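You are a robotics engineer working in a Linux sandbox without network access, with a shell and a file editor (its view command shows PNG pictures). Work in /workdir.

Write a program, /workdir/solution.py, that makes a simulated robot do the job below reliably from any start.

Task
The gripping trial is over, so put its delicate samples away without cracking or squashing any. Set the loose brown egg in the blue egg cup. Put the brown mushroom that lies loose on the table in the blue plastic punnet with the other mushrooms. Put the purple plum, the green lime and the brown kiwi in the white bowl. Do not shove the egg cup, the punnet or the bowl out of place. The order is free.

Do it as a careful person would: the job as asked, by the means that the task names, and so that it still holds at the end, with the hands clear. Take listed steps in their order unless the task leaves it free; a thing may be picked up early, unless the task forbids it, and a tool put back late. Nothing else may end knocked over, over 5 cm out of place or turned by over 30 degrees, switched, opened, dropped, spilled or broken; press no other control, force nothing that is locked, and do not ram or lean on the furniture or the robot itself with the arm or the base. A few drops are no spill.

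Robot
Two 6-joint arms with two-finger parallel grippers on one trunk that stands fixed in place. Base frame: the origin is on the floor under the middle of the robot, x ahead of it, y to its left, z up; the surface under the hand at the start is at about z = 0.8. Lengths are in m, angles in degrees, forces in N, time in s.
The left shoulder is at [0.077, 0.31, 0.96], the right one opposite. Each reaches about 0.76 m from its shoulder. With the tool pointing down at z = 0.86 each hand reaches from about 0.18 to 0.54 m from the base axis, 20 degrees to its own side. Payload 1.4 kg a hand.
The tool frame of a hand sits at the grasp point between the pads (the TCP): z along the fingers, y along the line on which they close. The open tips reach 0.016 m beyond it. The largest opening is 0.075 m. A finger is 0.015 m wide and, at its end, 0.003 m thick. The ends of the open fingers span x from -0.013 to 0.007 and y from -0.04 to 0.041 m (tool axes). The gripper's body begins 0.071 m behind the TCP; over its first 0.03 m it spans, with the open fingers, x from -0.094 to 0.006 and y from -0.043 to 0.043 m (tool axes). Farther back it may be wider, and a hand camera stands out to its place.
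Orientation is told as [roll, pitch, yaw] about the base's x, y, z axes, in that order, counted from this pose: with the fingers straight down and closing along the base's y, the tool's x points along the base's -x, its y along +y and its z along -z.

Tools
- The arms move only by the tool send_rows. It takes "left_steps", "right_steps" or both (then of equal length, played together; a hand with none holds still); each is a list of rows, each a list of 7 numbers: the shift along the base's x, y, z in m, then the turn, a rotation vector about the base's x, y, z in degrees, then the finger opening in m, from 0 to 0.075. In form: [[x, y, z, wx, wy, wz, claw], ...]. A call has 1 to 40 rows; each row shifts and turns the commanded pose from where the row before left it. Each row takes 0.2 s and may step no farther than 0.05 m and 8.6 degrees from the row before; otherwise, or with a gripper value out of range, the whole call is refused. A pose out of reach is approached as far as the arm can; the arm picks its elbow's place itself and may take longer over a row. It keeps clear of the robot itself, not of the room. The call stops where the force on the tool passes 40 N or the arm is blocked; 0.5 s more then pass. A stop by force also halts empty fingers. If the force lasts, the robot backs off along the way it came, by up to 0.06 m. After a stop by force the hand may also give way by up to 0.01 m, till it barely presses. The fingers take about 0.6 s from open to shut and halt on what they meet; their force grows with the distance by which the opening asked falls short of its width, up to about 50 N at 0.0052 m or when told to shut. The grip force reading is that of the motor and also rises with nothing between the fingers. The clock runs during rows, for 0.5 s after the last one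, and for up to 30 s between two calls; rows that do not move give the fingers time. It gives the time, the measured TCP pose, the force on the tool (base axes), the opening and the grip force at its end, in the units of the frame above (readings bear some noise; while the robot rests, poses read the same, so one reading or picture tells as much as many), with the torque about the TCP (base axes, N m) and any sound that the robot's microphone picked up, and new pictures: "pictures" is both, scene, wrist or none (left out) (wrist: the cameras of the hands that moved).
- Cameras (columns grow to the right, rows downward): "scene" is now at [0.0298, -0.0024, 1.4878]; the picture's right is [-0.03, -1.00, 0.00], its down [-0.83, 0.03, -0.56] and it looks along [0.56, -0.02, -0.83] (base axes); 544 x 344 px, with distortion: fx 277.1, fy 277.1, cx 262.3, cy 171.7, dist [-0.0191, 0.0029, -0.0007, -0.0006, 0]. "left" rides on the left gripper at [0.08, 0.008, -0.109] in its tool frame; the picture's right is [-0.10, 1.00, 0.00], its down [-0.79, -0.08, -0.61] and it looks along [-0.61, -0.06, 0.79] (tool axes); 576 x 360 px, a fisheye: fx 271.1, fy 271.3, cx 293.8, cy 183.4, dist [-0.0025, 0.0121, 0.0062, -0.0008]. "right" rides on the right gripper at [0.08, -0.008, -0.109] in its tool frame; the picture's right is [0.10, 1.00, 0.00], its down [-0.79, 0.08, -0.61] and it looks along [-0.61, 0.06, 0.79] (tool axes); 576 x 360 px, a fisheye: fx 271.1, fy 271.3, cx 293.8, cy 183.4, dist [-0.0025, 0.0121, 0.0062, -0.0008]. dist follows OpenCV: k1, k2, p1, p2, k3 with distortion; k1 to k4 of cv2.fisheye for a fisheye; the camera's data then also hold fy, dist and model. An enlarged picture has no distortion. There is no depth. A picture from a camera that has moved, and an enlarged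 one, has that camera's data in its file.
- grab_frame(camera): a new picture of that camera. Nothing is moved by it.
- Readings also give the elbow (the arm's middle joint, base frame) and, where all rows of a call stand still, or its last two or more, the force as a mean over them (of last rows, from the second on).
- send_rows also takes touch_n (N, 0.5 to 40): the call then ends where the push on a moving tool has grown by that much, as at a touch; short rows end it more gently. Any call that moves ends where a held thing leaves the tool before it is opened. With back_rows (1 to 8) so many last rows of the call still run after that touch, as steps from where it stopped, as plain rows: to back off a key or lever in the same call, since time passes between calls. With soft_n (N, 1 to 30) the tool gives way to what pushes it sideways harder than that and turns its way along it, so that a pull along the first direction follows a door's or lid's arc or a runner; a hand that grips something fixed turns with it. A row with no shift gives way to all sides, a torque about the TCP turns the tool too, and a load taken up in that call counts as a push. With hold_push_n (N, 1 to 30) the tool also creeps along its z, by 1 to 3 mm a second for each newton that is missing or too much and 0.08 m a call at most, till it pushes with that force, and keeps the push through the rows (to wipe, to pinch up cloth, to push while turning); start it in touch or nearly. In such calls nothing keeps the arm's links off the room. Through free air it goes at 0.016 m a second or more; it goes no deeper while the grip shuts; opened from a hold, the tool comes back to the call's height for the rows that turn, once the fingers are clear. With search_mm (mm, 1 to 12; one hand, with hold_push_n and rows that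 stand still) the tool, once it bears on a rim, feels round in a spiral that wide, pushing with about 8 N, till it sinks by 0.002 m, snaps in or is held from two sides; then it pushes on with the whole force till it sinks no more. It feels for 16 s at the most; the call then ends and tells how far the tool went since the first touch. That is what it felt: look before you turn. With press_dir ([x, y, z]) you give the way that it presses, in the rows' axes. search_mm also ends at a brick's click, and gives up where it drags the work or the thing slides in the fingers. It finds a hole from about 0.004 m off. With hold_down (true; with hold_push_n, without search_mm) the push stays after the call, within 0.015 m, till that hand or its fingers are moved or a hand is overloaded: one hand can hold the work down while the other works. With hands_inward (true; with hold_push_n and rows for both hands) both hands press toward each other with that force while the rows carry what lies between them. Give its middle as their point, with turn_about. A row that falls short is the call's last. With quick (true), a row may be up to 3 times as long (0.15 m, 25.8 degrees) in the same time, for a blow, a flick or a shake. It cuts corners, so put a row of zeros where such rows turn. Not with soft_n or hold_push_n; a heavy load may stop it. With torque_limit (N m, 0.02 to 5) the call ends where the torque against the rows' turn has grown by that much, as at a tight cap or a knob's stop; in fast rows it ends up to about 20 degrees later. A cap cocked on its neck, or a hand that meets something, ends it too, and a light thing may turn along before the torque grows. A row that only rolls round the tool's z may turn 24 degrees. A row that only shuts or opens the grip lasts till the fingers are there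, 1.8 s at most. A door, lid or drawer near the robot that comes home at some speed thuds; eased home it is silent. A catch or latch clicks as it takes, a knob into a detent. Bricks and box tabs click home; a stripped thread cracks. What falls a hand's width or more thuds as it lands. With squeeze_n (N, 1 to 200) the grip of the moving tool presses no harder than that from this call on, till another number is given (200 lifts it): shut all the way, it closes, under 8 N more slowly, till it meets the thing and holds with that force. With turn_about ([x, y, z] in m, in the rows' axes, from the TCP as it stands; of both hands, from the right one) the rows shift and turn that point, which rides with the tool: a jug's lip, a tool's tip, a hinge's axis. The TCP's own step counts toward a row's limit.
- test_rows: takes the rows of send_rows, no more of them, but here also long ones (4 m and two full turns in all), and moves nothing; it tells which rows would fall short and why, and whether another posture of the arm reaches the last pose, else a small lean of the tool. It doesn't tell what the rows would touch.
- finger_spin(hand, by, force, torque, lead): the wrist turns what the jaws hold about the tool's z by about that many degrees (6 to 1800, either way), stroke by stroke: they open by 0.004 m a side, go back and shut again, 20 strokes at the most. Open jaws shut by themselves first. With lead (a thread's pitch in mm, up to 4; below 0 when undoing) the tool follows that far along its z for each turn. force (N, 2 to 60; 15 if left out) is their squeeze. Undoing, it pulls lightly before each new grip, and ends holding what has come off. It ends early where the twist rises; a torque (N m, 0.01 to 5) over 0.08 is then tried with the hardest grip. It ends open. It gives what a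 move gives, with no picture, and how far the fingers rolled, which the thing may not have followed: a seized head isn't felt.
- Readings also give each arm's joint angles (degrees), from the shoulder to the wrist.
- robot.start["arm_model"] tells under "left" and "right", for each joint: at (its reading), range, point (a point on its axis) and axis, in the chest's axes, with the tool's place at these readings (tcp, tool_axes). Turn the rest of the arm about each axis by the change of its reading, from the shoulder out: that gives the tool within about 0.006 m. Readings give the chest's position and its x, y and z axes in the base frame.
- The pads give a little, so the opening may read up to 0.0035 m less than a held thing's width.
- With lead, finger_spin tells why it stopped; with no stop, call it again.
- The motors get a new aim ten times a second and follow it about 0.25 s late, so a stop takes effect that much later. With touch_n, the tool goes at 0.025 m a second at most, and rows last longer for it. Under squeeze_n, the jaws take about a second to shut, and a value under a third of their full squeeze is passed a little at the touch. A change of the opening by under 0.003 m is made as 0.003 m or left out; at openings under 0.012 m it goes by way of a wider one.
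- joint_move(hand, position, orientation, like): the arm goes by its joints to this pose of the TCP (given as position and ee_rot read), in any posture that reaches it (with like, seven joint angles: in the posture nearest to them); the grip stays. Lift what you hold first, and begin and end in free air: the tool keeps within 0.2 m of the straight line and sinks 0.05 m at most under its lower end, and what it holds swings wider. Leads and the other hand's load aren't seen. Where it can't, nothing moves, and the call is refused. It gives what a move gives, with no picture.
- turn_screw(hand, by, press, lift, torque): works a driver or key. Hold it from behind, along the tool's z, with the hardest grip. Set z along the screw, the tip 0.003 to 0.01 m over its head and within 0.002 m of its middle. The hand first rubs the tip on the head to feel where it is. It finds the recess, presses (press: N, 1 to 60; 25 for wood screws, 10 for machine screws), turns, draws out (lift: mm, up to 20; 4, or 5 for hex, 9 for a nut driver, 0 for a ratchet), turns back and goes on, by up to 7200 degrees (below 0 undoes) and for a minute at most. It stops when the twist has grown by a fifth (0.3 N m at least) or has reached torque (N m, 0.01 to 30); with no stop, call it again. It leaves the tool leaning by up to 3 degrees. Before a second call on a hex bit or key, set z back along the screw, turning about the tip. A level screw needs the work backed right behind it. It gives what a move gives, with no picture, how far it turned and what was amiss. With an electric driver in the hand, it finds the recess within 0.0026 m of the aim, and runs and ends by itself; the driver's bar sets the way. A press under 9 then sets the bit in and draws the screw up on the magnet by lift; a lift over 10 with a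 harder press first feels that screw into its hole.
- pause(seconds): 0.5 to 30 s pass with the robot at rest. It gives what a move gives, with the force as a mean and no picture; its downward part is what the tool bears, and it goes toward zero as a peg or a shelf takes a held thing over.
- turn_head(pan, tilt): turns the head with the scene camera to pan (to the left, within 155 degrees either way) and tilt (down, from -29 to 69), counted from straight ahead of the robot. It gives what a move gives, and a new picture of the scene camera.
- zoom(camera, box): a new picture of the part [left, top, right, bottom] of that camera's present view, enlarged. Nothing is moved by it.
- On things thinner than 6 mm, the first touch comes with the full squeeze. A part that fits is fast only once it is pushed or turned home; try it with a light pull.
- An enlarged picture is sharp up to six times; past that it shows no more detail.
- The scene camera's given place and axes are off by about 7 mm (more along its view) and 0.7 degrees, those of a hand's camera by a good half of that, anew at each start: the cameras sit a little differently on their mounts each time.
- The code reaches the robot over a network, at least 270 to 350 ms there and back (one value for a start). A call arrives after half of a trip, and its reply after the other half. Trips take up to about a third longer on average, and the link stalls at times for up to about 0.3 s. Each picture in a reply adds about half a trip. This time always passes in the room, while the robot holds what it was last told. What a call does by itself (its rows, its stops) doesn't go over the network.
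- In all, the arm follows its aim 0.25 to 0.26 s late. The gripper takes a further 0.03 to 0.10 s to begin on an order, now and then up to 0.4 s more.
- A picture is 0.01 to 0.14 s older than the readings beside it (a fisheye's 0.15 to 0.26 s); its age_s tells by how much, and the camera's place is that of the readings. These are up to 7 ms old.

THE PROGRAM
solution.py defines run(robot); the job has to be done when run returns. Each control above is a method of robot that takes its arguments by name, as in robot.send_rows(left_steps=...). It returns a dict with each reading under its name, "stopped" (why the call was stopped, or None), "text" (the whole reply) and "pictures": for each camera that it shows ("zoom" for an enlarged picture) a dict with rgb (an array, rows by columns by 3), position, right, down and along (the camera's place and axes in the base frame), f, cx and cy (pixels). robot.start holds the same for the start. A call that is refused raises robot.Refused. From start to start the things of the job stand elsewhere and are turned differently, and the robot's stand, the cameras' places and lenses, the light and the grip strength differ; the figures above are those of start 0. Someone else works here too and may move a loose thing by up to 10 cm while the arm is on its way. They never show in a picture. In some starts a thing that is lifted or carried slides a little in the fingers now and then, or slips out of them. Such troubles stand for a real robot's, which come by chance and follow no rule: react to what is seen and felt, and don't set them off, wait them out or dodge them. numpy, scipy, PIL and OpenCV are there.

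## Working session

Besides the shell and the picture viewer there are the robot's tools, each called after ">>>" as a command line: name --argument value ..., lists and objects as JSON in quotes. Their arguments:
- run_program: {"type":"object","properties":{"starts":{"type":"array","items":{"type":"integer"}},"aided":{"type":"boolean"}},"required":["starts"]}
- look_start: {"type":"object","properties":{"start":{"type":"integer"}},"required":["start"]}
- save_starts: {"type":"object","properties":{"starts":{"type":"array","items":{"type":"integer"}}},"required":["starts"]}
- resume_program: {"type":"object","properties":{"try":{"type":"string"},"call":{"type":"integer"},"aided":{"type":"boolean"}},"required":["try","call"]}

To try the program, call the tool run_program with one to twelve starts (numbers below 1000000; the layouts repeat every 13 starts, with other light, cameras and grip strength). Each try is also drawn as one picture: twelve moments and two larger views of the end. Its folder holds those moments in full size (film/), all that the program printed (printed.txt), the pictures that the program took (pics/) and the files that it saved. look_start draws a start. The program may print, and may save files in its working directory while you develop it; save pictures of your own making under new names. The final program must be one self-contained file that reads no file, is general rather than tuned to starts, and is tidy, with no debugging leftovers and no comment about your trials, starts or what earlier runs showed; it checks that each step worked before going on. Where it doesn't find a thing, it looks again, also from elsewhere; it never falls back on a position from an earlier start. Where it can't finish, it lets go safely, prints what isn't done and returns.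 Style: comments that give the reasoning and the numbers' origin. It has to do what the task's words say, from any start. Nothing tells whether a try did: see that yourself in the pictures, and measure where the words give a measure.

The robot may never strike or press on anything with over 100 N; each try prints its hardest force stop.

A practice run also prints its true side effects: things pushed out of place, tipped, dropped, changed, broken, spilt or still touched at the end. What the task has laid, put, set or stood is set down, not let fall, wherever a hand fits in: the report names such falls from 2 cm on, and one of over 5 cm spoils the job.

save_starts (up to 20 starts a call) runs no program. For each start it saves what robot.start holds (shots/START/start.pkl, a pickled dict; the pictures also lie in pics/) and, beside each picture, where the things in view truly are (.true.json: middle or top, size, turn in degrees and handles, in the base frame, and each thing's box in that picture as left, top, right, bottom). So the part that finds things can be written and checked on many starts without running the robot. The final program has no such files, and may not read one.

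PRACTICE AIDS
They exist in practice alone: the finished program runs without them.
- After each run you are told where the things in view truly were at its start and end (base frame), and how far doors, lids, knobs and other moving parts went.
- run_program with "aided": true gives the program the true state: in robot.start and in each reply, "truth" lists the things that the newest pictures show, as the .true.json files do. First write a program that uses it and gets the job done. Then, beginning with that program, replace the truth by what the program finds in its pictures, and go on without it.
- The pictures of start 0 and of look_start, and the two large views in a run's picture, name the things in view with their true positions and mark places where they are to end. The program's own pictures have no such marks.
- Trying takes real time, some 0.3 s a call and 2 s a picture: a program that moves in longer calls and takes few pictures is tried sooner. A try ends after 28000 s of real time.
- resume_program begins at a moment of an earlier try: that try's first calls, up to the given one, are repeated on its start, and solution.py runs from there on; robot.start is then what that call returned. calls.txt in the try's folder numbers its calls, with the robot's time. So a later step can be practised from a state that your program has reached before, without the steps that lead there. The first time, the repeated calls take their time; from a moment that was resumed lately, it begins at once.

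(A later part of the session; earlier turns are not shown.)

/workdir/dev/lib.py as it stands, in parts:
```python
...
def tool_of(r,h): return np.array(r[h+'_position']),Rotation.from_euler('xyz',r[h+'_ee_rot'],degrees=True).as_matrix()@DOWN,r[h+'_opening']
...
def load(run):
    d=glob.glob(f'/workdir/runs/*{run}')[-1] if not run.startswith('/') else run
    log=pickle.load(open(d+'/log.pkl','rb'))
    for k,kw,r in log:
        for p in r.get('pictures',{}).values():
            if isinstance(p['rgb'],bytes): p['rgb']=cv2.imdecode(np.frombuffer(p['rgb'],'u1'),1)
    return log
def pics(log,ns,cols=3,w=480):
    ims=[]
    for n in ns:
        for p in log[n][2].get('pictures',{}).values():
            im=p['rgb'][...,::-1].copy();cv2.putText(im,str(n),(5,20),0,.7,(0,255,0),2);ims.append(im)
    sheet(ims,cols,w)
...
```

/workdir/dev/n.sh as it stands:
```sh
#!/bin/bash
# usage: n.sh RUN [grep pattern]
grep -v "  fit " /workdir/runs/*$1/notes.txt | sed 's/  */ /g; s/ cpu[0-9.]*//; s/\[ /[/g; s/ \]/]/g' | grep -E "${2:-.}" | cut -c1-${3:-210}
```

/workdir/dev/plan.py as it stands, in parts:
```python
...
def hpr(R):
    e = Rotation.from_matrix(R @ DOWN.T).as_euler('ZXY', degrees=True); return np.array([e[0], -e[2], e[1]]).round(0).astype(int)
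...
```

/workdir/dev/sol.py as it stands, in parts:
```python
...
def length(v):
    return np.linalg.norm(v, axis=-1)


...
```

>>> run_program --starts '[13,15,17,18,19,20,21,22,23,24,27,29]' --aided true

```text
start 13: the program ran to its end; ended at 267 s after 143 calls; force stops 0; side effects: none; picture: runs/013_start13/film.png
truly, at the start (base frame, m): egg middle [0.486, 0.345, 0.819], turned 170.0 degrees; egg cup middle [0.469, 0.204, 0.831], turned -169.0 degrees; brown mushroom middle [0.377, 0.164, 0.819], turned -33.0 degrees; mushroom punnet middle [0.578, 0.07, 0.825], turned -90.0 degrees; plum middle [0.553, -0.389, 0.827]; cereal bowl middle [0.581, -0.185, 0.834], turned 90.0 degrees; lime middle [0.442, -0.404, 0.824]; kiwi middle [0.404, -0.179, 0.823]; small brown mushroom middle [0.553, 0.009, 0.821], turned -50.0 degrees; small brown mushroom middle [0.583, 0.045, 0.82], turned 42.0 degrees; white mushroom middle [0.62, 0.04, 0.818], turned -132.0 degrees; small brown mushroom middle [0.556, 0.133, 0.82], turned 109.0 degrees
truly, at the end (base frame, m): egg middle [0.468, 0.203, 0.859], turned 165.0 degrees; egg cup middle [0.468, 0.203, 0.831], turned -169.0 degrees; brown mushroom middle [0.543, 0.081, 0.822], turned 63.0 degrees; mushroom punnet middle [0.578, 0.07, 0.825], turned -90.0 degrees; plum middle [0.557, -0.154, 0.85]; cereal bowl middle [0.581, -0.185, 0.834], turned 90.0 degrees; lime middle [0.552, -0.202, 0.848]; kiwi middle [0.604, -0.179, 0.836]; force gauge middle [0.511, -0.93, 1.042], slid to -0.0 (shut 0.0, open 0.065)
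truly, parts that move: left soft finger upper link turns from 0 (shut) to 40 (open) degrees: -0.1 at the start, -0.1 to -0.1 on the way, -0.1 at the end; left soft finger tip turns from 0 (shut) to 40 (open) degrees: -0 at the start, -0 to -0 on the way, -0 at the end; left soft finger lower link turns from 0 (shut) to 40 (open) degrees: -0.1 at the start, -0.1 to -0.1 on the way, -0.1 at the end; left soft finger root turns from 0 (shut) to 40 (open) degrees: -0.2 at the start, -0.2 to -0.2 on the way, -0.2 at the end; air pump switch slides from 0 (shut) to 16 (open) mm: 0 at the start, 0 to 0 on the way, 0 at the end; right soft finger tip turns from 0 (shut) to 40 (open) degrees: -0 at the start, -0 to -0 on the way, -0 at the end; right soft finger lower link turns from 0 (shut) to 40 (open) degrees: -0.1 at the start, -0.1 to -0.1 on the way, -0.1 at the end; right soft finger upper link turns from 0 (shut) to 40 (open) degrees: -0.1 at the start, -0.1 to -0.1 on the way, -0.1 at the end
the kiwi is in the bowl
the lime is in the bowl
the plum is in the bowl
the mushroom is in the punnet
the egg is in the egg cup

start 15: the program ran to its end; ended at 318 s after 180 calls; force stops 0; side effects: none; picture: runs/013_start15/film.png
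truly, at the start (base frame, m): egg middle [0.507, 0.402, 0.819], turned -163.0 degrees; egg cup middle [0.618, 0.268, 0.831], turned 53.0 degrees; brown mushroom middle [0.421, 0.125, 0.819], turned -179.0 degrees; mushroom punnet middle [0.624, 0.12, 0.825], turned -90.0 degrees; plum middle [0.577, -0.343, 0.827]; cereal bowl middle [0.632, -0.064, 0.834], turned 2.0 degrees; lime middle [0.662, -0.272, 0.824]; kiwi middle [0.505, 0.064, 0.823]; small brown mushroom middle [0.599, 0.059, 0.821], turned -50.0 degrees
truly, at the end (base frame, m): egg middle [0.618, 0.268, 0.859], turned -90.0 degrees; egg cup middle [0.618, 0.268, 0.831], turned 53.0 degrees; brown mushroom middle [0.596, 0.108, 0.822], turned 138.0 degrees; mushroom punnet middle [0.624, 0.12, 0.825], turned -90.0 degrees; plum middle [0.577, -0.107, 0.856]; cereal bowl middle [0.576, -0.067, 0.834], turned 2.0 degrees; lime middle [0.542, -0.076, 0.843]; kiwi middle [0.598, -0.06, 0.836]; force gauge middle [0.561, -0.88, 1.042], slid to -0.0 (shut 0.0, open 0.065)
truly, parts that move: force gauge slides from 0 (shut) to 65 (open) mm: -0 at the start, -0 to -0 on the way, -0 at the end; left soft finger upper link turns from 0 (shut) to 40 (open) degrees: -0.1 at the start, -0.1 to -0.1 on the way, -0.1 at the end; left soft finger tip turns from 0 (shut) to 40 (open) degrees: -0 at the start, -0 to -0 on the way, -0 at the end; left soft finger lower link turns from 0 (shut) to 40 (open) degrees: -0.1 at the start, -0.1 to -0.1 on the way, -0.1 at the end; left soft finger root turns from 0 (shut) to 40 (open) degrees: -0.2 at the start, -0.2 to -0.2 on the way, -0.2 at the end; right soft finger lower link turns from 0 (shut) to 40 (open) degrees: -0.1 at the start, -0.1 to -0.1 on the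 way, -0.1 at the end; right soft finger upper link turns from 0 (shut) to 40 (open) degrees: -0.1 at the start, -0.1 to -0.1 on the way, -0.1 at the end; right soft finger root turns from 0 (shut) to 40 (open) degrees: -0.2 at the start, -0.2 to -0.2 on the way, -0.2 at the end
the bowl is not where it was; looking again
the kiwi is in the bowl
the lime is in the bowl
the plum is in the bowl
the mushroom is in the punnet
the egg is in the egg cup

start 17: the program ran to its end; ended at 419 s after 213 calls; force stops 0; side effects: none; picture: runs/013_start17/film.png
truly, at the start (base frame, m): egg middle [0.412, 0.438, 0.819], turned -73.0 degrees; egg cup middle [0.432, 0.351, 0.831], turned -112.0 degrees; brown mushroom middle [0.435, 0.277, 0.819], turned -5.0 degrees; mushroom punnet middle [0.54, 0.153, 0.825], turned -90.0 degrees; plum middle [0.505, -0.223, 0.827]; cereal bowl middle [0.53, -0.09, 0.834], turned 90.0 degrees; lime middle [0.468, -0.334, 0.824]; kiwi middle [0.395, 0.055, 0.823]; small brown mushroom middle [0.518, 0.216, 0.82], turned 109.0 degrees; white mushroom middle [0.56, 0.188, 0.819], turned 10.0 degrees; small brown mushroom middle [0.545, 0.128, 0.82], turned 42.0 degrees; small brown mushroom middle [0.515, 0.092, 0.821], turned -50.0 degrees; white mushroom middle [0.582, 0.123, 0.818], turned -132.0 degrees
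truly, at the end (base frame, m): egg middle [0.439, 0.344, 0.859], turned -87.0 degrees; egg cup middle [0.439, 0.345, 0.831], turned -107.0 degrees; brown mushroom middle [0.508, 0.157, 0.823], turned 58.0 degrees; mushroom punnet middle [0.54, 0.153, 0.825], turned -90.0 degrees; plum middle [0.511, -0.056, 0.858]; cereal bowl middle [0.53, -0.09, 0.834], turned 90.0 degrees; lime middle [0.5, -0.106, 0.848]; kiwi middle [0.551, -0.079, 0.836]; gauge power key middle [0.478, -0.864, 0.995], slid to -0.0 (shut 0.0, open 0.002); force gauge middle [0.511, -0.88, 1.042], slid to -0.0 (shut 0.0, open 0.065)
truly, parts that move: force gauge slides from 0 (shut) to 65 (open) mm: -0 at the start, -0 to -0 on the way, -0 at the end; left soft finger upper link turns from 0 (shut) to 40 (open) degrees: -0.1 at the start, -0.1 to -0.1 on the way, -0.1 at the end; left soft finger tip turns from 0 (shut) to 40 (open) degrees: -0 at the start, -0 to -0 on the way, -0 at the end; left soft finger lower link turns from 0 (shut) to 40 (open) degrees: -0.1 at the start, -0.1 to -0.1 on the way, -0.1 at the end; left soft finger root turns from 0 (shut) to 40 (open) degrees: -0.2 at the start, -0.2 to -0.2 on the way, -0.2 at the end; gauge power key slides from 0 (shut) to 2 (open) mm: -0 at the start, -0 to -0 on the way, -0 at the end
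the left hand does not get to its place; looking again
the kiwi is in the bowl
the lime is in the bowl
the plum is in the bowl
the mushroom is in the punnet
the egg is in the egg cup

start 18: the program ran to its end; ended at 285 s after 143 calls; force stops 0; side effects: none; picture: runs/013_start18/film.png
truly, at the start (base frame, m): egg middle [0.47, 0.333, 0.819], turned 2.0 degrees; egg cup middle [0.667, 0.366, 0.831], turned 27.0 degrees; brown mushroom middle [0.497, 0.241, 0.819], turned -6.0 degrees; mushroom punnet middle [0.622, 0.17, 0.825], turned -90.0 degrees; plum middle [0.666, -0.333, 0.827]; cereal bowl middle [0.574, -0.047, 0.834], turned 67.0 degrees; lime middle [0.475, -0.242, 0.824]; kiwi middle [0.451, 0.124, 0.823]; small brown mushroom middle [0.6, 0.233, 0.82], turned 109.0 degrees; white mushroom middle [0.642, 0.205, 0.819], turned 10.0 degrees; small brown mushroom middle [0.597, 0.109, 0.821], turned -50.0 degrees; small brown mushroom middle [0.627, 0.145, 0.82], turned 42.0 degrees; white mushroom middle [0.664, 0.14, 0.818], turned -132.0 degrees
truly, at the end (base frame, m): egg middle [0.667, 0.366, 0.86], turned -14.0 degrees; egg cup middle [0.667, 0.366, 0.831], turned 27.0 degrees; brown mushroom middle [0.587, 0.179, 0.822], turned 31.0 degrees; mushroom punnet middle [0.622, 0.17, 0.825], turned -90.0 degrees; plum middle [0.568, -0.087, 0.853]; cereal bowl middle [0.574, -0.047, 0.834], turned 68.0 degrees; lime middle [0.536, -0.047, 0.854]; kiwi middle [0.589, -0.041, 0.833]; force gauge middle [0.561, -0.83, 1.042], slid to -0.0 (shut 0.0, open 0.065)
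truly, parts that move: force gauge slides from 0 (shut) to 65 (open) mm: -0 at the start, -0 to -0 on the way, -0 at the end; left soft finger tip turns from 0 (shut) to 40 (open) degrees: -0 at the start, -0 to -0 on the way, -0 at the end; left soft finger upper link turns from 0 (shut) to 40 (open) degrees: -0.1 at the start, -0.1 to -0.1 on the way, -0.1 at the end; left soft finger lower link turns from 0 (shut) to 40 (open) degrees: -0.1 at the start, -0.1 to -0.1 on the way, -0.1 at the end; left soft finger root turns from 0 (shut) to 40 (open) degrees: -0.2 at the start, -0.2 to -0.2 on the way, -0.2 at the end; air pump switch slides from 0 (shut) to 16 (open) mm: 0 at the start, 0 to 0 on the way, 0 at the end; right soft finger tip turns from 0 (shut) to 40 (open) degrees: -0 at the start, -0 to -0 on the way, -0 at the end; right soft finger upper link turns from 0 (shut) to 40 (open) degrees: -0.1 at the start, -0.1 to -0.1 on the way, -0.1 at the end
the kiwi is in the bowl
the lime is in the bowl
the plum is in the bowl
the mushroom is in the punnet
the egg is in the egg cup

start 19: the program ran to its end; ended at 270 s after 151 calls; force stops 0; side effects: none; picture: runs/013_start19/film.png
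truly, at the start (base frame, m): egg middle [0.468, 0.318, 0.819], turned -148.0 degrees; egg cup middle [0.618, 0.282, 0.831], turned 63.0 degrees; brown mushroom middle [0.451, 0.044, 0.819], turned 145.0 degrees; mushroom punnet middle [0.59, 0.086, 0.825], turned -90.0 degrees; plum middle [0.631, -0.36, 0.827]; cereal bowl middle [0.58, -0.144, 0.834], turned -90.0 degrees; lime middle [0.541, -0.379, 0.824]; kiwi middle [0.434, -0.121, 0.823]; small brown mushroom middle [0.565, 0.025, 0.821], turned -50.0 degrees; small brown mushroom middle [0.595, 0.061, 0.82], turned 42.0 degrees; small brown mushroom middle [0.568, 0.149, 0.82], turned 109.0 degrees; white mushroom middle [0.632, 0.056, 0.818], turned -132.0 degrees
truly, at the end (base frame, m): egg middle [0.618, 0.282, 0.86], turned -44.0 degrees; egg cup middle [0.617, 0.282, 0.831], turned 63.0 degrees; brown mushroom middle [0.56, 0.096, 0.823], turned -159.0 degrees; mushroom punnet middle [0.59, 0.086, 0.825], turned -90.0 degrees; plum middle [0.601, -0.18, 0.856]; cereal bowl middle [0.58, -0.144, 0.834], turned -90.0 degrees; lime middle [0.543, -0.153, 0.859]; kiwi middle [0.591, -0.133, 0.833]; force gauge middle [0.561, -0.88, 1.042], slid to -0.0 (shut 0.0, open 0.065)
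truly, parts that move: left soft finger upper link turns from 0 (shut) to 40 (open) degrees: -0.1 at the start, -0.1 to -0.1 on the way, -0.1 at the end; left soft finger tip turns from 0 (shut) to 40 (open) degrees: -0 at the start, -0 to -0 on the way, -0 at the end; left soft finger lower link turns from 0 (shut) to 40 (open) degrees: -0.1 at the start, -0.1 to -0.1 on the way, -0.1 at the end; left soft finger root turns from 0 (shut) to 40 (open) degrees: -0.2 at the start, -0.2 to -0.2 on the way, -0.2 at the end; right soft finger tip turns from 0 (shut) to 40 (open) degrees: -0 at the start, -0 to -0 on the way, -0 at the end; right soft finger upper link turns from 0 (shut) to 40 (open) degrees: -0.1 at the start, -0.1 to -0.1 on the way, -0.1 at the end; right soft finger lower link turns from 0 (shut) to 40 (open) degrees: -0.1 at the start, -0.1 to -0.1 on the way, -0.1 at the end; right soft finger root turns from 0 (shut) to 40 (open) degrees: -0.2 at the start, -0.2 to -0.2 on the way, -0.2 at the end
the kiwi is in the bowl
the lime is in the bowl
the plum is in the bowl
the mushroom is in the punnet
the egg is in the egg cup

start 20: the program ran to its end; ended at 269 s after 148 calls; force stops 0; side effects: none; picture: runs/013_start20/film.png
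truly, at the start (base frame, m): egg middle [0.492, 0.46, 0.82], turned -160.0 degrees; egg cup middle [0.627, 0.36, 0.831], turned 133.0 degrees; brown mushroom middle [0.502, 0.121, 0.819], turned -30.0 degrees; mushroom punnet middle [0.64, 0.159, 0.825], turned -90.0 degrees; plum middle [0.604, -0.227, 0.827]; cereal bowl middle [0.642, -0.065, 0.834], turned -1.0 degrees; lime middle [0.506, -0.142, 0.824]; kiwi middle [0.5, -0.037, 0.823]; small brown mushroom middle [0.618, 0.222, 0.82], turned 109.0 degrees; white mushroom middle [0.66, 0.194, 0.819], turned 10.0 degrees; small brown mushroom middle [0.615, 0.098, 0.821], turned -50.0 degrees; small brown mushroom middle [0.645, 0.134, 0.82], turned 42.0 degrees; white mushroom middle [0.682, 0.129, 0.818], turned -132.0 degrees
truly, at the end (base frame, m): egg middle [0.627, 0.36, 0.859], turned -47.0 degrees; egg cup middle [0.627, 0.36, 0.831], turned 133.0 degrees; brown mushroom middle [0.616, 0.171, 0.823], turned 53.0 degrees; mushroom punnet middle [0.64, 0.159, 0.825], turned -90.0 degrees; plum middle [0.604, -0.058, 0.85]; cereal bowl middle [0.642, -0.065, 0.834], turned -1.0 degrees; lime middle [0.631, -0.1, 0.844]; kiwi middle [0.657, -0.047, 0.836]; force gauge middle [0.611, -0.88, 1.042], slid to -0.0 (shut 0.0, open 0.065)
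truly, parts that move: force gauge slides from 0 (shut) to 65 (open) mm: -0 at the start, -0 to -0 on the way, -0 at the end
the kiwi is in the bowl
the lime is in the bowl
the plum is in the bowl
the mushroom is in the punnet
the egg is in the egg cup

start 21: the program ran to its end; ended at 296 s after 160 calls; force stops 0; side effects: none; picture: runs/013_start21/film.png
truly, at the start (base frame, m): egg middle [0.485, 0.422, 0.82], turned -110.0 degrees; egg cup middle [0.639, 0.302, 0.831], turned -56.0 degrees; brown mushroom middle [0.423, 0.129, 0.819], turned 17.0 degrees; mushroom punnet middle [0.59, 0.162, 0.825], turned -90.0 degrees; plum middle [0.635, -0.335, 0.827]; cereal bowl middle [0.558, -0.155, 0.834], turned 15.0 degrees; lime middle [0.476, -0.36, 0.824]; kiwi middle [0.439, 0.015, 0.823]; small brown mushroom middle [0.568, 0.225, 0.82], turned 109.0 degrees; small brown mushroom middle [0.565, 0.101, 0.821], turned -50.0 degrees
truly, at the end (base frame, m): egg middle [0.639, 0.302, 0.859], turned -83.0 degrees; egg cup middle [0.639, 0.302, 0.831], turned -56.0 degrees; brown mushroom middle [0.562, 0.164, 0.823], turned 53.0 degrees; mushroom punnet middle [0.59, 0.162, 0.825], turned -90.0 degrees; plum middle [0.528, -0.18, 0.847]; cereal bowl middle [0.558, -0.155, 0.834], turned 15.0 degrees; lime middle [0.531, -0.13, 0.851]; kiwi middle [0.58, -0.157, 0.835]; force gauge middle [0.561, -0.88, 1.042], slid to -0.0 (shut 0.0, open 0.065)
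truly, parts that move: left soft finger upper link turns from 0 (shut) to 40 (open) degrees: -0.1 at the start, -0.1 to -0.1 on the way, -0.1 at the end; left soft finger tip turns from 0 (shut) to 40 (open) degrees: -0 at the start, -0 to -0 on the way, -0 at the end; left soft finger lower link turns from 0 (shut) to 40 (open) degrees: -0.1 at the start, -0.1 to -0.1 on the way, -0.1 at the end; left soft finger root turns from 0 (shut) to 40 (open) degrees: -0.2 at the start, -0.2 to -0.2 on the way, -0.2 at the end; gauge power key slides from 0 (shut) to 2 (open) mm: -0 at the start, -0 to -0 on the way, -0 at the end; gauge zero key slides from 0 (shut) to 2 (open) mm: -0 at the start, -0 to -0 on the way, -0 at the end; force gauge slides from 0 (shut) to 65 (open) mm: -0 at the start, -0 to -0 on the way, -0 at the end; air pump switch slides from 0 (shut) to 16 (open) mm: 0 at the start, 0 to 0 on the way, 0 at the end
the kiwi is in the bowl
the lime is in the bowl
the plum is in the bowl
the mushroom is in the punnet
the egg is in the egg cup

start 22: the program ran to its end; ended at 375 s after 167 calls; force stops 0; side effects: none; picture: runs/013_start22/film.png
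truly, at the start (base frame, m): egg middle [0.462, 0.287, 0.819], turned -23.0 degrees; egg cup middle [0.417, 0.415, 0.831], turned -15.0 degrees; brown mushroom middle [0.386, 0.092, 0.819], turned -98.0 degrees; mushroom punnet middle [0.505, 0.169, 0.825], turned -90.0 degrees; plum middle [0.497, -0.268, 0.827]; cereal bowl middle [0.495, -0.06, 0.834], turned -90.0 degrees; lime middle [0.373, -0.223, 0.824]; kiwi middle [0.367, 0.011, 0.823]; small brown mushroom middle [0.483, 0.232, 0.82], turned 110.0 degrees; small brown mushroom middle [0.48, 0.108, 0.821], turned -50.0 degrees; white mushroom middle [0.525, 0.204, 0.819], turned 11.0 degrees; left soft finger upper link middle [0.705, -0.603, 0.885], turned to -0.1 degrees (shut 0.0, open 40.0); left soft finger lower link middle [0.705, -0.603, 0.862], turned to -0.1 degrees (shut 0.0, open 40.0); left soft finger tip middle [0.705, -0.604, 0.908], turned to -0.0 degrees (shut 0.0, open 40.0); left soft finger root middle [0.705, -0.603, 0.839], turned to -0.2 degrees (shut 0.0, open 40.0); small foam sheet middle [0.825, -0.304, 0.802], turned -90.0 degrees
truly, at the end (base frame, m): egg middle [0.417, 0.417, 0.861], turned -21.0 degrees; egg cup middle [0.417, 0.418, 0.831], turned -17.0 degrees; brown mushroom middle [0.485, 0.175, 0.824], turned 13.0 degrees; mushroom punnet middle [0.505, 0.169, 0.825], turned -90.0 degrees; plum middle [0.509, -0.02, 0.857]; cereal bowl middle [0.495, -0.06, 0.834], turned -90.0 degrees; lime middle [0.461, -0.051, 0.851]; kiwi middle [0.507, -0.074, 0.834]; force gauge middle [0.511, -0.83, 1.042], slid to -0.0 (shut 0.0, open 0.065)
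truly, parts that move: left soft finger upper link turns from 0 (shut) to 40 (open) degrees: -0.1 at the start, -0.1 to -0.1 on the way, -0.1 at the end; left soft finger lower link turns from 0 (shut) to 40 (open) degrees: -0.1 at the start, -0.1 to -0.1 on the way, -0.1 at the end; left soft finger tip turns from 0 (shut) to 40 (open) degrees: -0 at the start, -0 to -0 on the way, -0 at the end; left soft finger root turns from 0 (shut) to 40 (open) degrees: -0.2 at the start, -0.2 to -0.2 on the way, -0.2 at the end; force gauge slides from 0 (shut) to 65 (open) mm: -0 at the start, -0 to -0 on the way, -0 at the end
the egg is not where it was; looking again
the egg is not where it was; looking again
the egg is not where it was; looking again
the egg is not where it was; looking again
the kiwi is in the bowl
the lime is in the bowl
the plum is in the bowl
the mushroom is in the punnet
the egg is in the egg cup

start 23: the program ran to its end; ended at 275 s after 153 calls; force stops 0; side effects: none; picture: runs/013_start23/film.png
truly, at the start (base frame, m): egg middle [0.522, 0.222, 0.819], turned 10.0 degrees; egg cup middle [0.644, 0.322, 0.831], turned -142.0 degrees; brown mushroom middle [0.531, 0.016, 0.819], turned 12.0 degrees; mushroom punnet middle [0.683, 0.07, 0.825], turned -90.0 degrees; plum middle [0.658, -0.352, 0.827]; cereal bowl middle [0.672, -0.148, 0.834], turned -166.0 degrees; lime middle [0.477, -0.215, 0.824]; kiwi middle [0.515, -0.067, 0.823]; small brown mushroom middle [0.661, 0.133, 0.82], turned 109.0 degrees; white mushroom middle [0.703, 0.105, 0.819], turned 10.0 degrees; small brown mushroom middle [0.688, 0.045, 0.82], turned 42.0 degrees; small brown mushroom middle [0.658, 0.009, 0.821], turned -50.0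 degrees; white mushroom middle [0.725, 0.04, 0.818], turned -132.0 degrees
truly, at the end (base frame, m): egg middle [0.644, 0.322, 0.859], turned -32.0 degrees; egg cup middle [0.644, 0.322, 0.831], turned -142.0 degrees; brown mushroom middle [0.649, 0.08, 0.822], turned 37.0 degrees; mushroom punnet middle [0.683, 0.07, 0.825], turned -90.0 degrees; plum middle [0.666, -0.113, 0.85]; cereal bowl middle [0.672, -0.148, 0.834], turned -166.0 degrees; lime middle [0.642, -0.157, 0.844]; kiwi middle [0.699, -0.151, 0.838]
truly, parts that move: left soft finger upper link turns from 0 (shut) to 40 (open) degrees: -0.1 at the start, -0.1 to -0.1 on the way, -0.1 at the end; left soft finger tip turns from 0 (shut) to 40 (open) degrees: -0 at the start, -0 to -0 on the way, -0 at the end; left soft finger lower link turns from 0 (shut) to 40 (open) degrees: -0.1 at the start, -0.1 to -0.1 on the way, -0.1 at the end; left soft finger root turns from 0 (shut) to 40 (open) degrees: -0.2 at the start, -0.2 to -0.2 on the way, -0.2 at the end
the kiwi is in the bowl
the lime is in the bowl
the plum is in the bowl
the mushroom is in the punnet
the egg is in the egg cup

start 24: the program ran to its end; ended at 440 s after 232 calls; force stops 50, the hardest at 40 N; side effects: egg is still touched; picture: runs/013_start24/film.png
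truly, at the start (base frame, m): egg middle [0.613, 0.182, 0.825], turned -68.0 degrees; egg cup middle [0.6, 0.29, 0.831], turned 50.0 degrees; brown mushroom middle [0.474, 0.111, 0.819], turned -130.0 degrees; mushroom punnet middle [0.588, 0.069, 0.825], turned -90.0 degrees; plum middle [0.561, -0.411, 0.827]; cereal bowl middle [0.578, -0.16, 0.834], turned -90.0 degrees; lime middle [0.456, -0.344, 0.824]; kiwi middle [0.448, -0.156, 0.823]; small brown mushroom middle [0.566, 0.132, 0.82], turned 109.0 degrees; white mushroom middle [0.608, 0.104, 0.819], turned 10.0 degrees; small brown mushroom middle [0.593, 0.045, 0.82], turned 43.0 degrees; small brown mushroom middle [0.562, 0.008, 0.821], turned -50.0 degrees; white mushroom middle [0.63, 0.039, 0.818], turned -133.0 degrees
truly, at the end (base frame, m): egg middle [0.571, 0.186, 0.82], turned -39.0 degrees; egg cup middle [0.6, 0.29, 0.831], turned 50.0 degrees; brown mushroom middle [0.557, 0.073, 0.823], turned 7.0 degrees; mushroom punnet middle [0.582, 0.061, 0.825], turned -90.0 degrees; plum middle [0.608, -0.183, 0.851]; cereal bowl middle [0.578, -0.16, 0.834], turned -90.0 degrees; lime middle [0.553, -0.186, 0.849]; kiwi middle [0.585, -0.141, 0.835]; small brown mushroom middle [0.559, 0.123, 0.82], turned 112.0 degrees; white mushroom middle [0.602, 0.096, 0.819], turned 10.0 degrees; small brown mushroom middle [0.589, 0.041, 0.82], turned 43.0 degrees; white mushroom middle [0.623, 0.027, 0.818], turned -132.0 degrees; small brown mushroom middle [0.559, 0.001, 0.821], turned -50.0 degrees; large foam sheet middle [0.897, 0.097, 0.807], turned -90.0 degrees
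truly, parts that move: force gauge slides from 0 (shut) to 65 (open) mm: -0 at the start, -0 to -0 on the way, -0 at the end; left soft finger upper link turns from 0 (shut) to 40 (open) degrees: -0.1 at the start, -0.1 to -0.1 on the way, -0.1 at the end; left soft finger tip turns from 0 (shut) to 40 (open) degrees: -0 at the start, -0 to -0 on the way, -0 at the end; left soft finger lower link turns from 0 (shut) to 40 (open) degrees: -0.1 at the start, -0.1 to -0.1 on the way, -0.1 at the end; left soft finger root turns from 0 (shut) to 40 (open) degrees: -0.2 at the start, -0.2 to -0.2 on the way, -0.2 at the end; air pump switch slides from 0 (shut) to 16 (open) mm: 0 at the start, 0 to 0 on the way, 0 at the end; right soft finger tip turns from 0 (shut) to 40 (open) degrees: -0 at the start, -0 to -0 on the way, -0 at the end; right soft finger upper link turns from 0 (shut) to 40 (open) degrees: -0.1 at the start, -0.1 to -0.1 on the way, -0.1 at the end
ft arm stopped: stopped in row 4 (left hand): the force on the tool passed its limit at 40 N (the readings are from after the stop); the commanded pose is now the measured one; looking again
the left arm stopped: stopped in row 6 (left hand): the force on the tool passed its limit at 40 N (the readings are from after the stop); the commanded pose is now the measured one; looking again
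the left arm stopped: stopped in row 6 (left hand): the force on the tool passed its limit at 40 N (the readings are from after the stop); the commanded pose is now the measured one; looking again
the left arm stopped: stopped in row 6 (left hand): the force on the tool passed its limit at 40 N (the readings are from after the stop); the commanded pose is now the measured one; looking again
the left arm stopped: stopped in row 5 (left hand): the force on the tool passed its limit at 40 N (the readings are from after the stop); the commanded pose is now the measured one; looking again
the left arm stopped: stopped in row 5 (left hand): the force on the tool passed its limit at 40 N (the readings are from after the stop); the commanded pose is now the measured one; looking again
the left arm stopped: stopped in row 5 (left hand): the force on the tool passed its limit at 40 N (the readings are from after the stop); the commanded pose is now the measured one; looking again
the left arm stopped: stopped in row 6 (left hand): the force on the tool passed its limit at 40 N (the readings are from after the stop); the commanded pose is now the measured one; looking again
the left arm stopped: stopped in row 4 (left hand): the force on the tool passed its limit at 40 N (the readings are from after the stop); the commanded pose is now the measured one; looking again
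the left arm stopped: stopped in row 6 (left hand): the force on the tool passed its limit at 40 N (the readings are from after the stop); the commanded pose is now the measured one; looking again
the left arm stopped: stopped in row 6 (left hand): the force on the tool passed its limit at 40 N (the readings are from after the stop); the commanded pose is now the measured one; looking again
the left arm stopped: stopped in row 5 (left hand): the force on the tool passed its limit at 40 N (the readings are from after the stop); the commanded pose is now the measured one; looking again
the kiwi is in the bowl
the lime is in the bowl
the plum is in the bowl
the mushroom is in the punnet
NOT DONE: the egg is not in the egg cup

start 27: the program ran to its end; ended at 439 s after 228 calls; force stops 0; side effects: none; picture: runs/013_start27/film.png
truly, at the start (base frame, m): egg middle [0.606, 0.235, 0.819], turned 65.0 degrees; egg cup middle [0.597, 0.389, 0.831], turned -69.0 degrees; brown mushroom middle [0.554, 0.007, 0.819], turned 30.0 degrees; mushroom punnet middle [0.687, 0.12, 0.825], turned -90.0 degrees; plum middle [0.641, -0.36, 0.827]; cereal bowl middle [0.677, -0.11, 0.834], turned -90.0 degrees; lime middle [0.586, -0.282, 0.824]; kiwi middle [0.502, -0.09, 0.823]; small brown mushroom middle [0.665, 0.183, 0.82], turned 109.0 degrees; white mushroom middle [0.707, 0.155, 0.819], turned 10.0 degrees; small brown mushroom middle [0.662, 0.059, 0.821], turned -50.0 degrees; small brown mushroom middle [0.692, 0.095, 0.82], turned 42.0 degrees; white mushroom middle [0.729, 0.09, 0.818], turned -132.0 degrees
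truly, at the end (base frame, m): egg middle [0.6, 0.39, 0.859], turned -34.0 degrees; egg cup middle [0.6, 0.39, 0.831], turned -69.0 degrees; brown mushroom middle [0.67, 0.127, 0.822], turned 112.0 degrees; mushroom punnet middle [0.687, 0.12, 0.825], turned -90.0 degrees; plum middle [0.665, -0.146, 0.855]; cereal bowl middle [0.677, -0.11, 0.834], turned -90.0 degrees; lime middle [0.644, -0.101, 0.848]; kiwi middle [0.701, -0.106, 0.836]; gauge power key middle [0.578, -0.864, 0.995], slid to -0.0 (shut 0.0, open 0.002); force gauge middle [0.611, -0.88, 1.042], slid to -0.0 (shut 0.0, open 0.065)
truly, parts that move: force gauge slides from 0 (shut) to 65 (open) mm: -0 at the start, -0 to -0 on the way, -0 at the end; gauge power key slides from 0 (shut) to 2 (open) mm: -0 at the start, -0 to -0 on the way, -0 at the end; left soft finger upper link turns from 0 (shut) to 40 (open) degrees: -0.1 at the start, -0.1 to -0.1 on the way, -0.1 at the end; left soft finger tip turns from 0 (shut) to 40 (open) degrees: -0 at the start, -0 to -0 on the way, -0 at the end; left soft finger lower link turns from 0 (shut) to 40 (open) degrees: -0.1 at the start, -0.1 to -0.1 on the way, -0.1 at the end; left soft finger root turns from 0 (shut) to 40 (open) degrees: -0.2 at the start, -0.2 to -0.2 on the way, -0.2 at the end; air pump switch slides from 0 (shut) to 16 (open) mm: 0 at the start, 0 to 0 on the way, 0 at the end; right soft finger tip turns from 0 (shut) to 40 (open) degrees: -0 at the start, -0 to -0 on the way, -0 at the end
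the mushroom is not where it was; looking again
the left arm stopped: stopped in row 7 (left hand): the held thing left the tool; the commanded pose is now the measured one; looking again
the mushroom slipped out of the fingers; looking again
the left hand does not get to its place; looking again
the kiwi is in the bowl
the lime is in the bowl
the plum is in the bowl
the mushroom is in the punnet
the egg is in the egg cup

start 29: the program ran to its end; ended at 288 s after 159 calls; force stops 0; side effects: none; picture: runs/013_start29/film.png
truly, at the start (base frame, m): egg middle [0.626, 0.366, 0.82], turned -94.0 degrees; egg cup middle [0.639, 0.443, 0.831], turned -119.0 degrees; brown mushroom middle [0.525, 0.214, 0.819], turned -180.0 degrees; mushroom punnet middle [0.64, 0.151, 0.825], turned -90.0 degrees; plum middle [0.664, -0.316, 0.827]; cereal bowl middle [0.63, -0.079, 0.834], turned -90.0 degrees; lime middle [0.505, -0.101, 0.824]; kiwi middle [0.513, 0.046, 0.823]; small brown mushroom middle [0.618, 0.214, 0.82], turned 109.0 degrees; white mushroom middle [0.66, 0.186, 0.819], turned 10.0 degrees; small brown mushroom middle [0.645, 0.126, 0.82], turned 42.0 degrees; small brown mushroom middle [0.615, 0.09, 0.821], turned -50.0 degrees; white mushroom middle [0.682, 0.121, 0.818], turned -132.0 degrees
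truly, at the end (base frame, m): egg middle [0.64, 0.445, 0.86], turned 143.0 degrees; egg cup middle [0.64, 0.444, 0.831], turned -118.0 degrees; brown mushroom middle [0.615, 0.162, 0.823], turned -166.0 degrees; mushroom punnet middle [0.64, 0.151, 0.825], turned -90.0 degrees; plum middle [0.656, -0.11, 0.858]; cereal bowl middle [0.63, -0.079, 0.834], turned -90.0 degrees; lime middle [0.604, -0.109, 0.847]; kiwi middle [0.639, -0.067, 0.833]; force gauge middle [0.611, -0.88, 1.042], slid to -0.0 (shut 0.0, open 0.065)
truly, parts that move: force gauge slides from 0 (shut) to 65 (open) mm: -0 at the start, -0 to -0 on the way, -0 at the end; left soft finger tip turns from 0 (shut) to 40 (open) degrees: -0 at the start, -0 to -0 on the way, -0 at the end; left soft finger upper link turns from 0 (shut) to 40 (open) degrees: -0.1 at the start, -0.1 to -0.1 on the way, -0.1 at the end; left soft finger lower link turns from 0 (shut) to 40 (open) degrees: -0.1 at the start, -0.1 to -0.1 on the way, -0.1 at the end; left soft finger root turns from 0 (shut) to 40 (open) degrees: -0.2 at the start, -0.2 to -0.2 on the way, -0.2 at the end; air pump switch slides from 0 (shut) to 16 (open) mm: 0 at the start, 0 to 0 on the way, 0 at the end
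the kiwi is in the bowl
the lime is in the bowl
the plum is in the bowl
the mushroom is in the punnet
the egg is in the egg cup
```

```bash
cd /workdir; dev/n.sh 013_start24 . 190 | sed -n '/mushroom.*plum.*punnet/,$p' | grep -v "^#[0-9]* ! " | head -26; cd dev; python - <<'EOF'
from lib import *
from plan import hpr
log=load('013_start24')
first=next(n for n,(k,kw,r) in enumerate(log) if r.get('stopped'))
for n in range(first-3,first+6):
    k,kw,r=log[n]
    if k=='send_rows': P,A,o=tool_of(r,'left');rows=np.array(kw['left_steps']);print(n,len(rows),rows[:,:3].sum(0)*1000,P*1000,hpr(A),o,r['left_ft_force'],np.array(r['left_joint angles']),np.array(r['left_elbow'])*1000,(r['stopped'] or '')[:20])
pics(log,[n for n in range(first-12,first+6) if log[n][0]=='grab_frame'][-6:],3,380)
EOF
```

```text
#169 t=309 SURVEY done ['kiwi', 'lime', 'mushroom', 'plum'] {'punnet': 8, 'bowl': 3, 'egg cup': 0}
 punnet [569.8 62.4 800.] h0/d-0 err[-12.2 0.4 0.]
 cost left egg 1007.9
 cost right egg inf
#173 t=318 look left egg at[565.6 182.1 914.3][0. 20. -0.] shift[-17.4 6.8 -11.8] twist[4.1 3. -2.9] h-141/d-33 err[1.9 6.6 7.2]
 !! step the left arm stopped: stopped in row 13 (left hand): the force on the tool passed its limit at 40 N (the readings are from after the stop); the commanded pose is now the measured on
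 !! step the left arm stopped: stopped in row 2 (left hand): the force on the tool passed its limit at 40 N (the readings are from after the stop); the commanded pose is now the measured one
 !! step the left arm stopped: stopped in row 2 (left hand): the force on the tool passed its limit at 40 N (the readings are from after the stop); the commanded pose is now the measured one
 !! step the left arm stopped: stopped in row 2 (left hand): the force on the tool passed its limit at 40 N (the readings are from after the stop); the commanded pose is now the measured one
 !! step the left arm stopped: stopped in row 5 (left hand): the force on the tool passed its limit at 40 N (the readings are from after the stop); the commanded pose is now the measured one
 !! step the left arm stopped: stopped in row 3 (left hand): the force on the tool passed its limit at 40 N (the readings are from after the stop); the commanded pose is now the measured one
#183 t=340 SURVEY done ['kiwi', 'lime', 'mushroom', 'plum'] {'punnet': 8, 'bowl': 3, 'egg cup': 0}
 egg [595.8 183.3 820.7] h0/d19 err[-8.2 6.3 -1.3]
 cost left egg 1008.2
 cost right egg inf
#187 t=347 look left egg at[571.6 183.6 921.1][0. 26. 1.] shift[-17.5 5.9 -12.4] twist[4.2 2.9 -2.6] h43/d35 err[-8.1 6.4 -1.7]
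 vacancy head bowl 0.29
 vacancy head bowl 0.23
#191 t=355 look left egg at[575.4 172.2 910.][89. -4. -11.] shift[-19.4 -3. -16.3] twist[5.2 4.1 -3.6] h-123/d-28 err[-8.6 9.4 4.6]
 vacancy head bowl 0.29
 vacancy head bowl 0.23
#196 t=360 look left egg at[591.3 181.2 864.4][85. 1. -14.] shift[-18.9 -1. -14.2] twist[5.6 3.9 -3.4] h-132/d-36 err[-12.2 1.4 -1.]
#200 t=369 ARRIVED egg at[589.2 176.8 829.2][80. -0. -14.]
#203 TOOK egg opening 0.041 held [-1.6 0. 10.5]
 !! step the left arm stopped: stopped in row 17 (left hand): the force on the tool passed its limit at 40 N (the readings are from after the stop); the commanded pose is now the measured on
 !! step the left arm stopped: stopped in row 4 (left hand): the force on the tool passed its limit at 40 N (the readings are from after the stop); the commanded pose is now the measured one
113 3 [-2.9  1.7 10.9] [543.5  67.1 955.4] [-7 24 -4] 0.0466 [-3.2, 1.8, -1.2] [25.4 56.4  0.  27.2 72.4 93.7 18.5] [ 277.1  197.1 1106. ] 
114 6 [ 17.8  -0.5 -59.2] [549.6  64.7 907.9] [-7 21 -4] 0.0454 [13.5, -5.9, 0.8] [25.  61.6  0.  27.8 69.8 92.7 18.3] [ 289.  193. 1085.] stopped in row 3 (le
115 6 [-10.6   4.9  36.1] [542.1  68.2 899.7] [-7 18 -3] 0.0454 [12.9, -4.9, 1.6] [25.  62.1  0.  28.4 71.2 92.6 18.3] [ 290.   192.9 1082.9] stopped in row 2 (le
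116 7 [-12.9   6.   38.8] [548.6  65.9 896.8] [-7 19 -4] 0.0454 [4.5, -1.2, -1.4] [24.9 63.1  0.  27.3 70.2 92.6 18.3] [ 291.9  192.  1079. ] stopped in row 5 (le
117 8 [-14.4   6.6  40.9] [547.7  66.3 900. ] [-7 20 -4] 0.0454 [12.4, -5.1, 2.1] [24.9 61.1  0.  30.5 68.4 92.5 18.3] [ 288.2  194.  1087.9] stopped in row 6 (le
118 7 [-11.9   5.5  39. ] [544.6  67.4 888.9] [-7 18 -3] 0.0454 [-2.3, 1.3, -1.9] [24.9 63.3  0.  28.5 70.1 92.4 18.3] [ 292.   192.1 1078.9] stopped in row 5 (le
119 9 [-16.    7.4  48.1] [542.7  67.2 880.2] [-7 17 -3] 0.0454 [6.9, -3.8, 1.0] [25.  64.3  0.  28.5 70.3 92.5 18.4] [ 293.8  190.9 1075.1] stopped in row 5 (le
```

View /workdir/runs/013_start24/film.png

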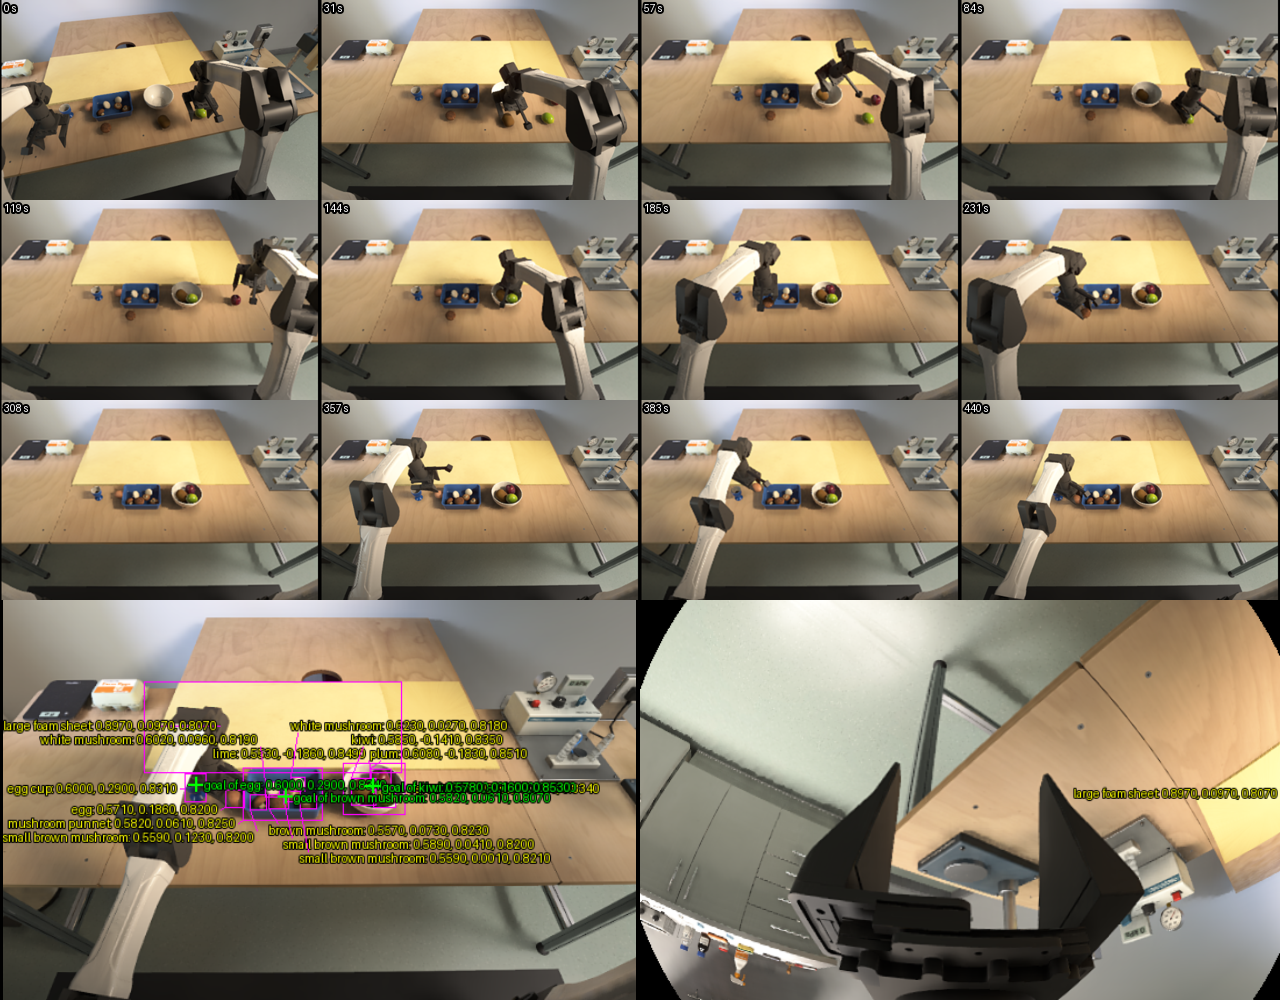

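```bash
cd /workdir/dev; cat > el.py <<'EOF'
from lib import *
import os
R=[]
for d in sorted(glob.glob('/workdir/runs/01[1-9]*')):
    log=pickle.load(open(d+'/log.pkl','rb'));m={}
    for n,(k,kw,r) in enumerate(log):
        if k=='send_rows':
            s='left' if 'left_steps' in kw else 'right'
            R.append((r[s+'_joint angles'][3]-13.7,length(np.array(r[s+'_ft_force'])),bool(r['stopped']) and 'force' in r['stopped'],d.endswith('013_start24')))
R=np.array(R)
for lo in (0,10,14,18,22,26,30,35,40,50,70):
    hi={0:10,30:35,35:40,40:50,50:70,70:200}.get(lo,lo+4);s=R[(R[:,0]>=lo)&(R[:,0]<hi)];a=s[s[:,3]==0];b=s[s[:,3]==1]
    print(lo,hi,len(a),len(a) and np.percentile(a[:,1],[50,95,100]),'| 24:',len(b),len(b) and np.percentile(b[:,1],[50,100]),b[:,2].sum())
EOF
python el.py; python - <<'EOF'
from lib import *
from plan import hpr
log=load('013_start24');prev=None
for n,(k,kw,r) in enumerate(log):
    if k=='send_rows' and n in [*range(109,114),*range(155,166),*range(170,182),*range(200,208)] and 'left_steps' in kw:
        P,A,o=tool_of(r,'left');rows=np.array(kw['left_steps']);print(n,len(rows),(rows[:,:3].sum(0)*1000).round(),(P*1000).round(),hpr(A),np.round(r['left_ft_force']),'bend %.0f'%(r['left_joint angles'][3]-13.7),(r['stopped'] or '')[11:17])
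EOF
```

```text
0 10 6 [2.8 6.3 7.1] | 24: 0 0 0.0
10 14 4 [6.9 9.4 9.5] | 24: 3 [ 4.9 13.8] 1.0
14 18 11 [ 8.6 13.5 13.7] | 24: 50 [ 7.9 32.5] 49.0
18 22 15 [ 3.8 11.  13.4] | 24: 2 [6.8 8.3] 0.0
22 26 19 [ 8.8 12.7 16.2] | 24: 3 [12.1 12.1] 0.0
26 30 34 [ 6.3 12.9 15.2] | 24: 0 0 0.0
30 35 64 [ 5.1 13.  15.2] | 24: 4 [10.  14.8] 0.0
35 40 110 [ 4.1 12.  14.6] | 24: 4 [ 8.1 13.1] 0.0
40 50 303 [ 3.3 10.8 13.9] | 24: 18 [ 4.  11.4] 0.0
50 70 661 [ 3.   8.4 12. ] | 24: 28 [ 2.8 10.4] 0.0
70 200 355 [ 2.5  6.1 11.4] | 24: 14 [2.5 4.4] 0.0
109 16 [  3.  -1. 111.] [470. 101. 940.] [ 7 13 -5] [-2.  1. -2.] bend 48 
110 7 [ 74. -34.  -5.] [542.  69. 929.] [-7 22 -4] [-10.   5.  -5.] bend 23 
113 3 [-3.  2. 11.] [544.  67. 955.] [-7 24 -4] [-3.  2. -1.] bend 14 
155 1 [0. 0. 0.] [421. 105. 836.] [-86  10   1] [ 1. -1.  1.] bend 76 
156 16 [  3.  -2. 116.] [423. 105. 942.] [-87  10   1] [-1. -0. -2.] bend 58 
157 30 [119. -32. -14.] [542.  70. 937.] [-7 22 -4] [ 4. -2.  2.] bend 19 
160 4 [  9.  -8. -48.] [552.  63. 876.] [-7 22 -4] [14. -6.  2.] bend 30 
162 6 [-11.  -1. -54.] [544.  61. 843.] [-7 23 -4] [10. -4.  4.] bend 43 
164 1 [0. 0. 0.] [542.  63. 838.] [-7 23 -4] [-2.  1.  0.] bend 45 
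165 14 [ 2. -1. 94.] [544.  62. 934.] [-7 24 -4] [-10.   6.  -3.] bend 22 
170 23 [ 325. -443.  -62.] [583. 175. 926.] [ 3 23 -5] [-10.   3.  -2.] bend 26 
174 13 [24.  3. 13.] [621. 172. 918.] [ 68   8 -20] [10. -2.  2.] bend 15 row 13
175 2 [-4.  1. 34.] [620. 172. 918.] [ 68   8 -20] [13. -2.  2.] bend 15 row 2 
176 2 [-5.  1. 19.] [618. 172. 900.] [ 68   7 -18] [ 5. -1. -2.] bend 15 row 2 
177 3 [-11.   2.  33.] [612. 173. 877.] [ 69   7 -15] [ 3.  1. -2.] bend 15 row 2 
178 5 [-17.   3.  52.] [615. 172. 907.] [ 68   7 -18] [ 8. -3.  0.] bend 16 row 5 
179 3 [-8.  1. 27.] [622. 172. 921.] [ 68   8 -20] [ 9. -2.  0.] bend 15 row 3 
180 2 [-4.  1. 17.] [618. 172. 941.] [ 68   8 -21] [-30.   6. -11.] bend 15 
181 24 [-359.  444.   37.] [255. 617. 965.] [55 11  2] [ 1.  1. -0.] bend 68 
200 1 [ 1.  4. -7.] [608. 178. 843.] [ 85  -6 -19] [-6.  0. -0.] bend 48 
202 1 [0. 0. 0.] [610. 178. 846.] [ 85  -6 -19] [ 2. -1.  2.] bend 47 
203 16 [  0.  -0. 106.] [610. 179. 949.] [ 85  -6 -19] [-8.  1. -3.] bend 21 
204 40 [-58.  42.   2.] [617. 176. 928.] [ 59   9 -20] [13. -2.  1.] bend 15 row 17
205 4 [-5.  1. 24.] [614. 177. 918.] [ 60   8 -19] [ 9. -0. -1.] bend 15 row 4 
206 5 [-9.  1. 28.] [613. 177. 906.] [ 60   8 -18] [ 8. -1.  1.] bend 15 row 4 
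207 7 [-13.   2.  38.] [612. 178. 892.] [ 60   8 -16] [ 7. -0. -2.] bend 15 row 4 
```

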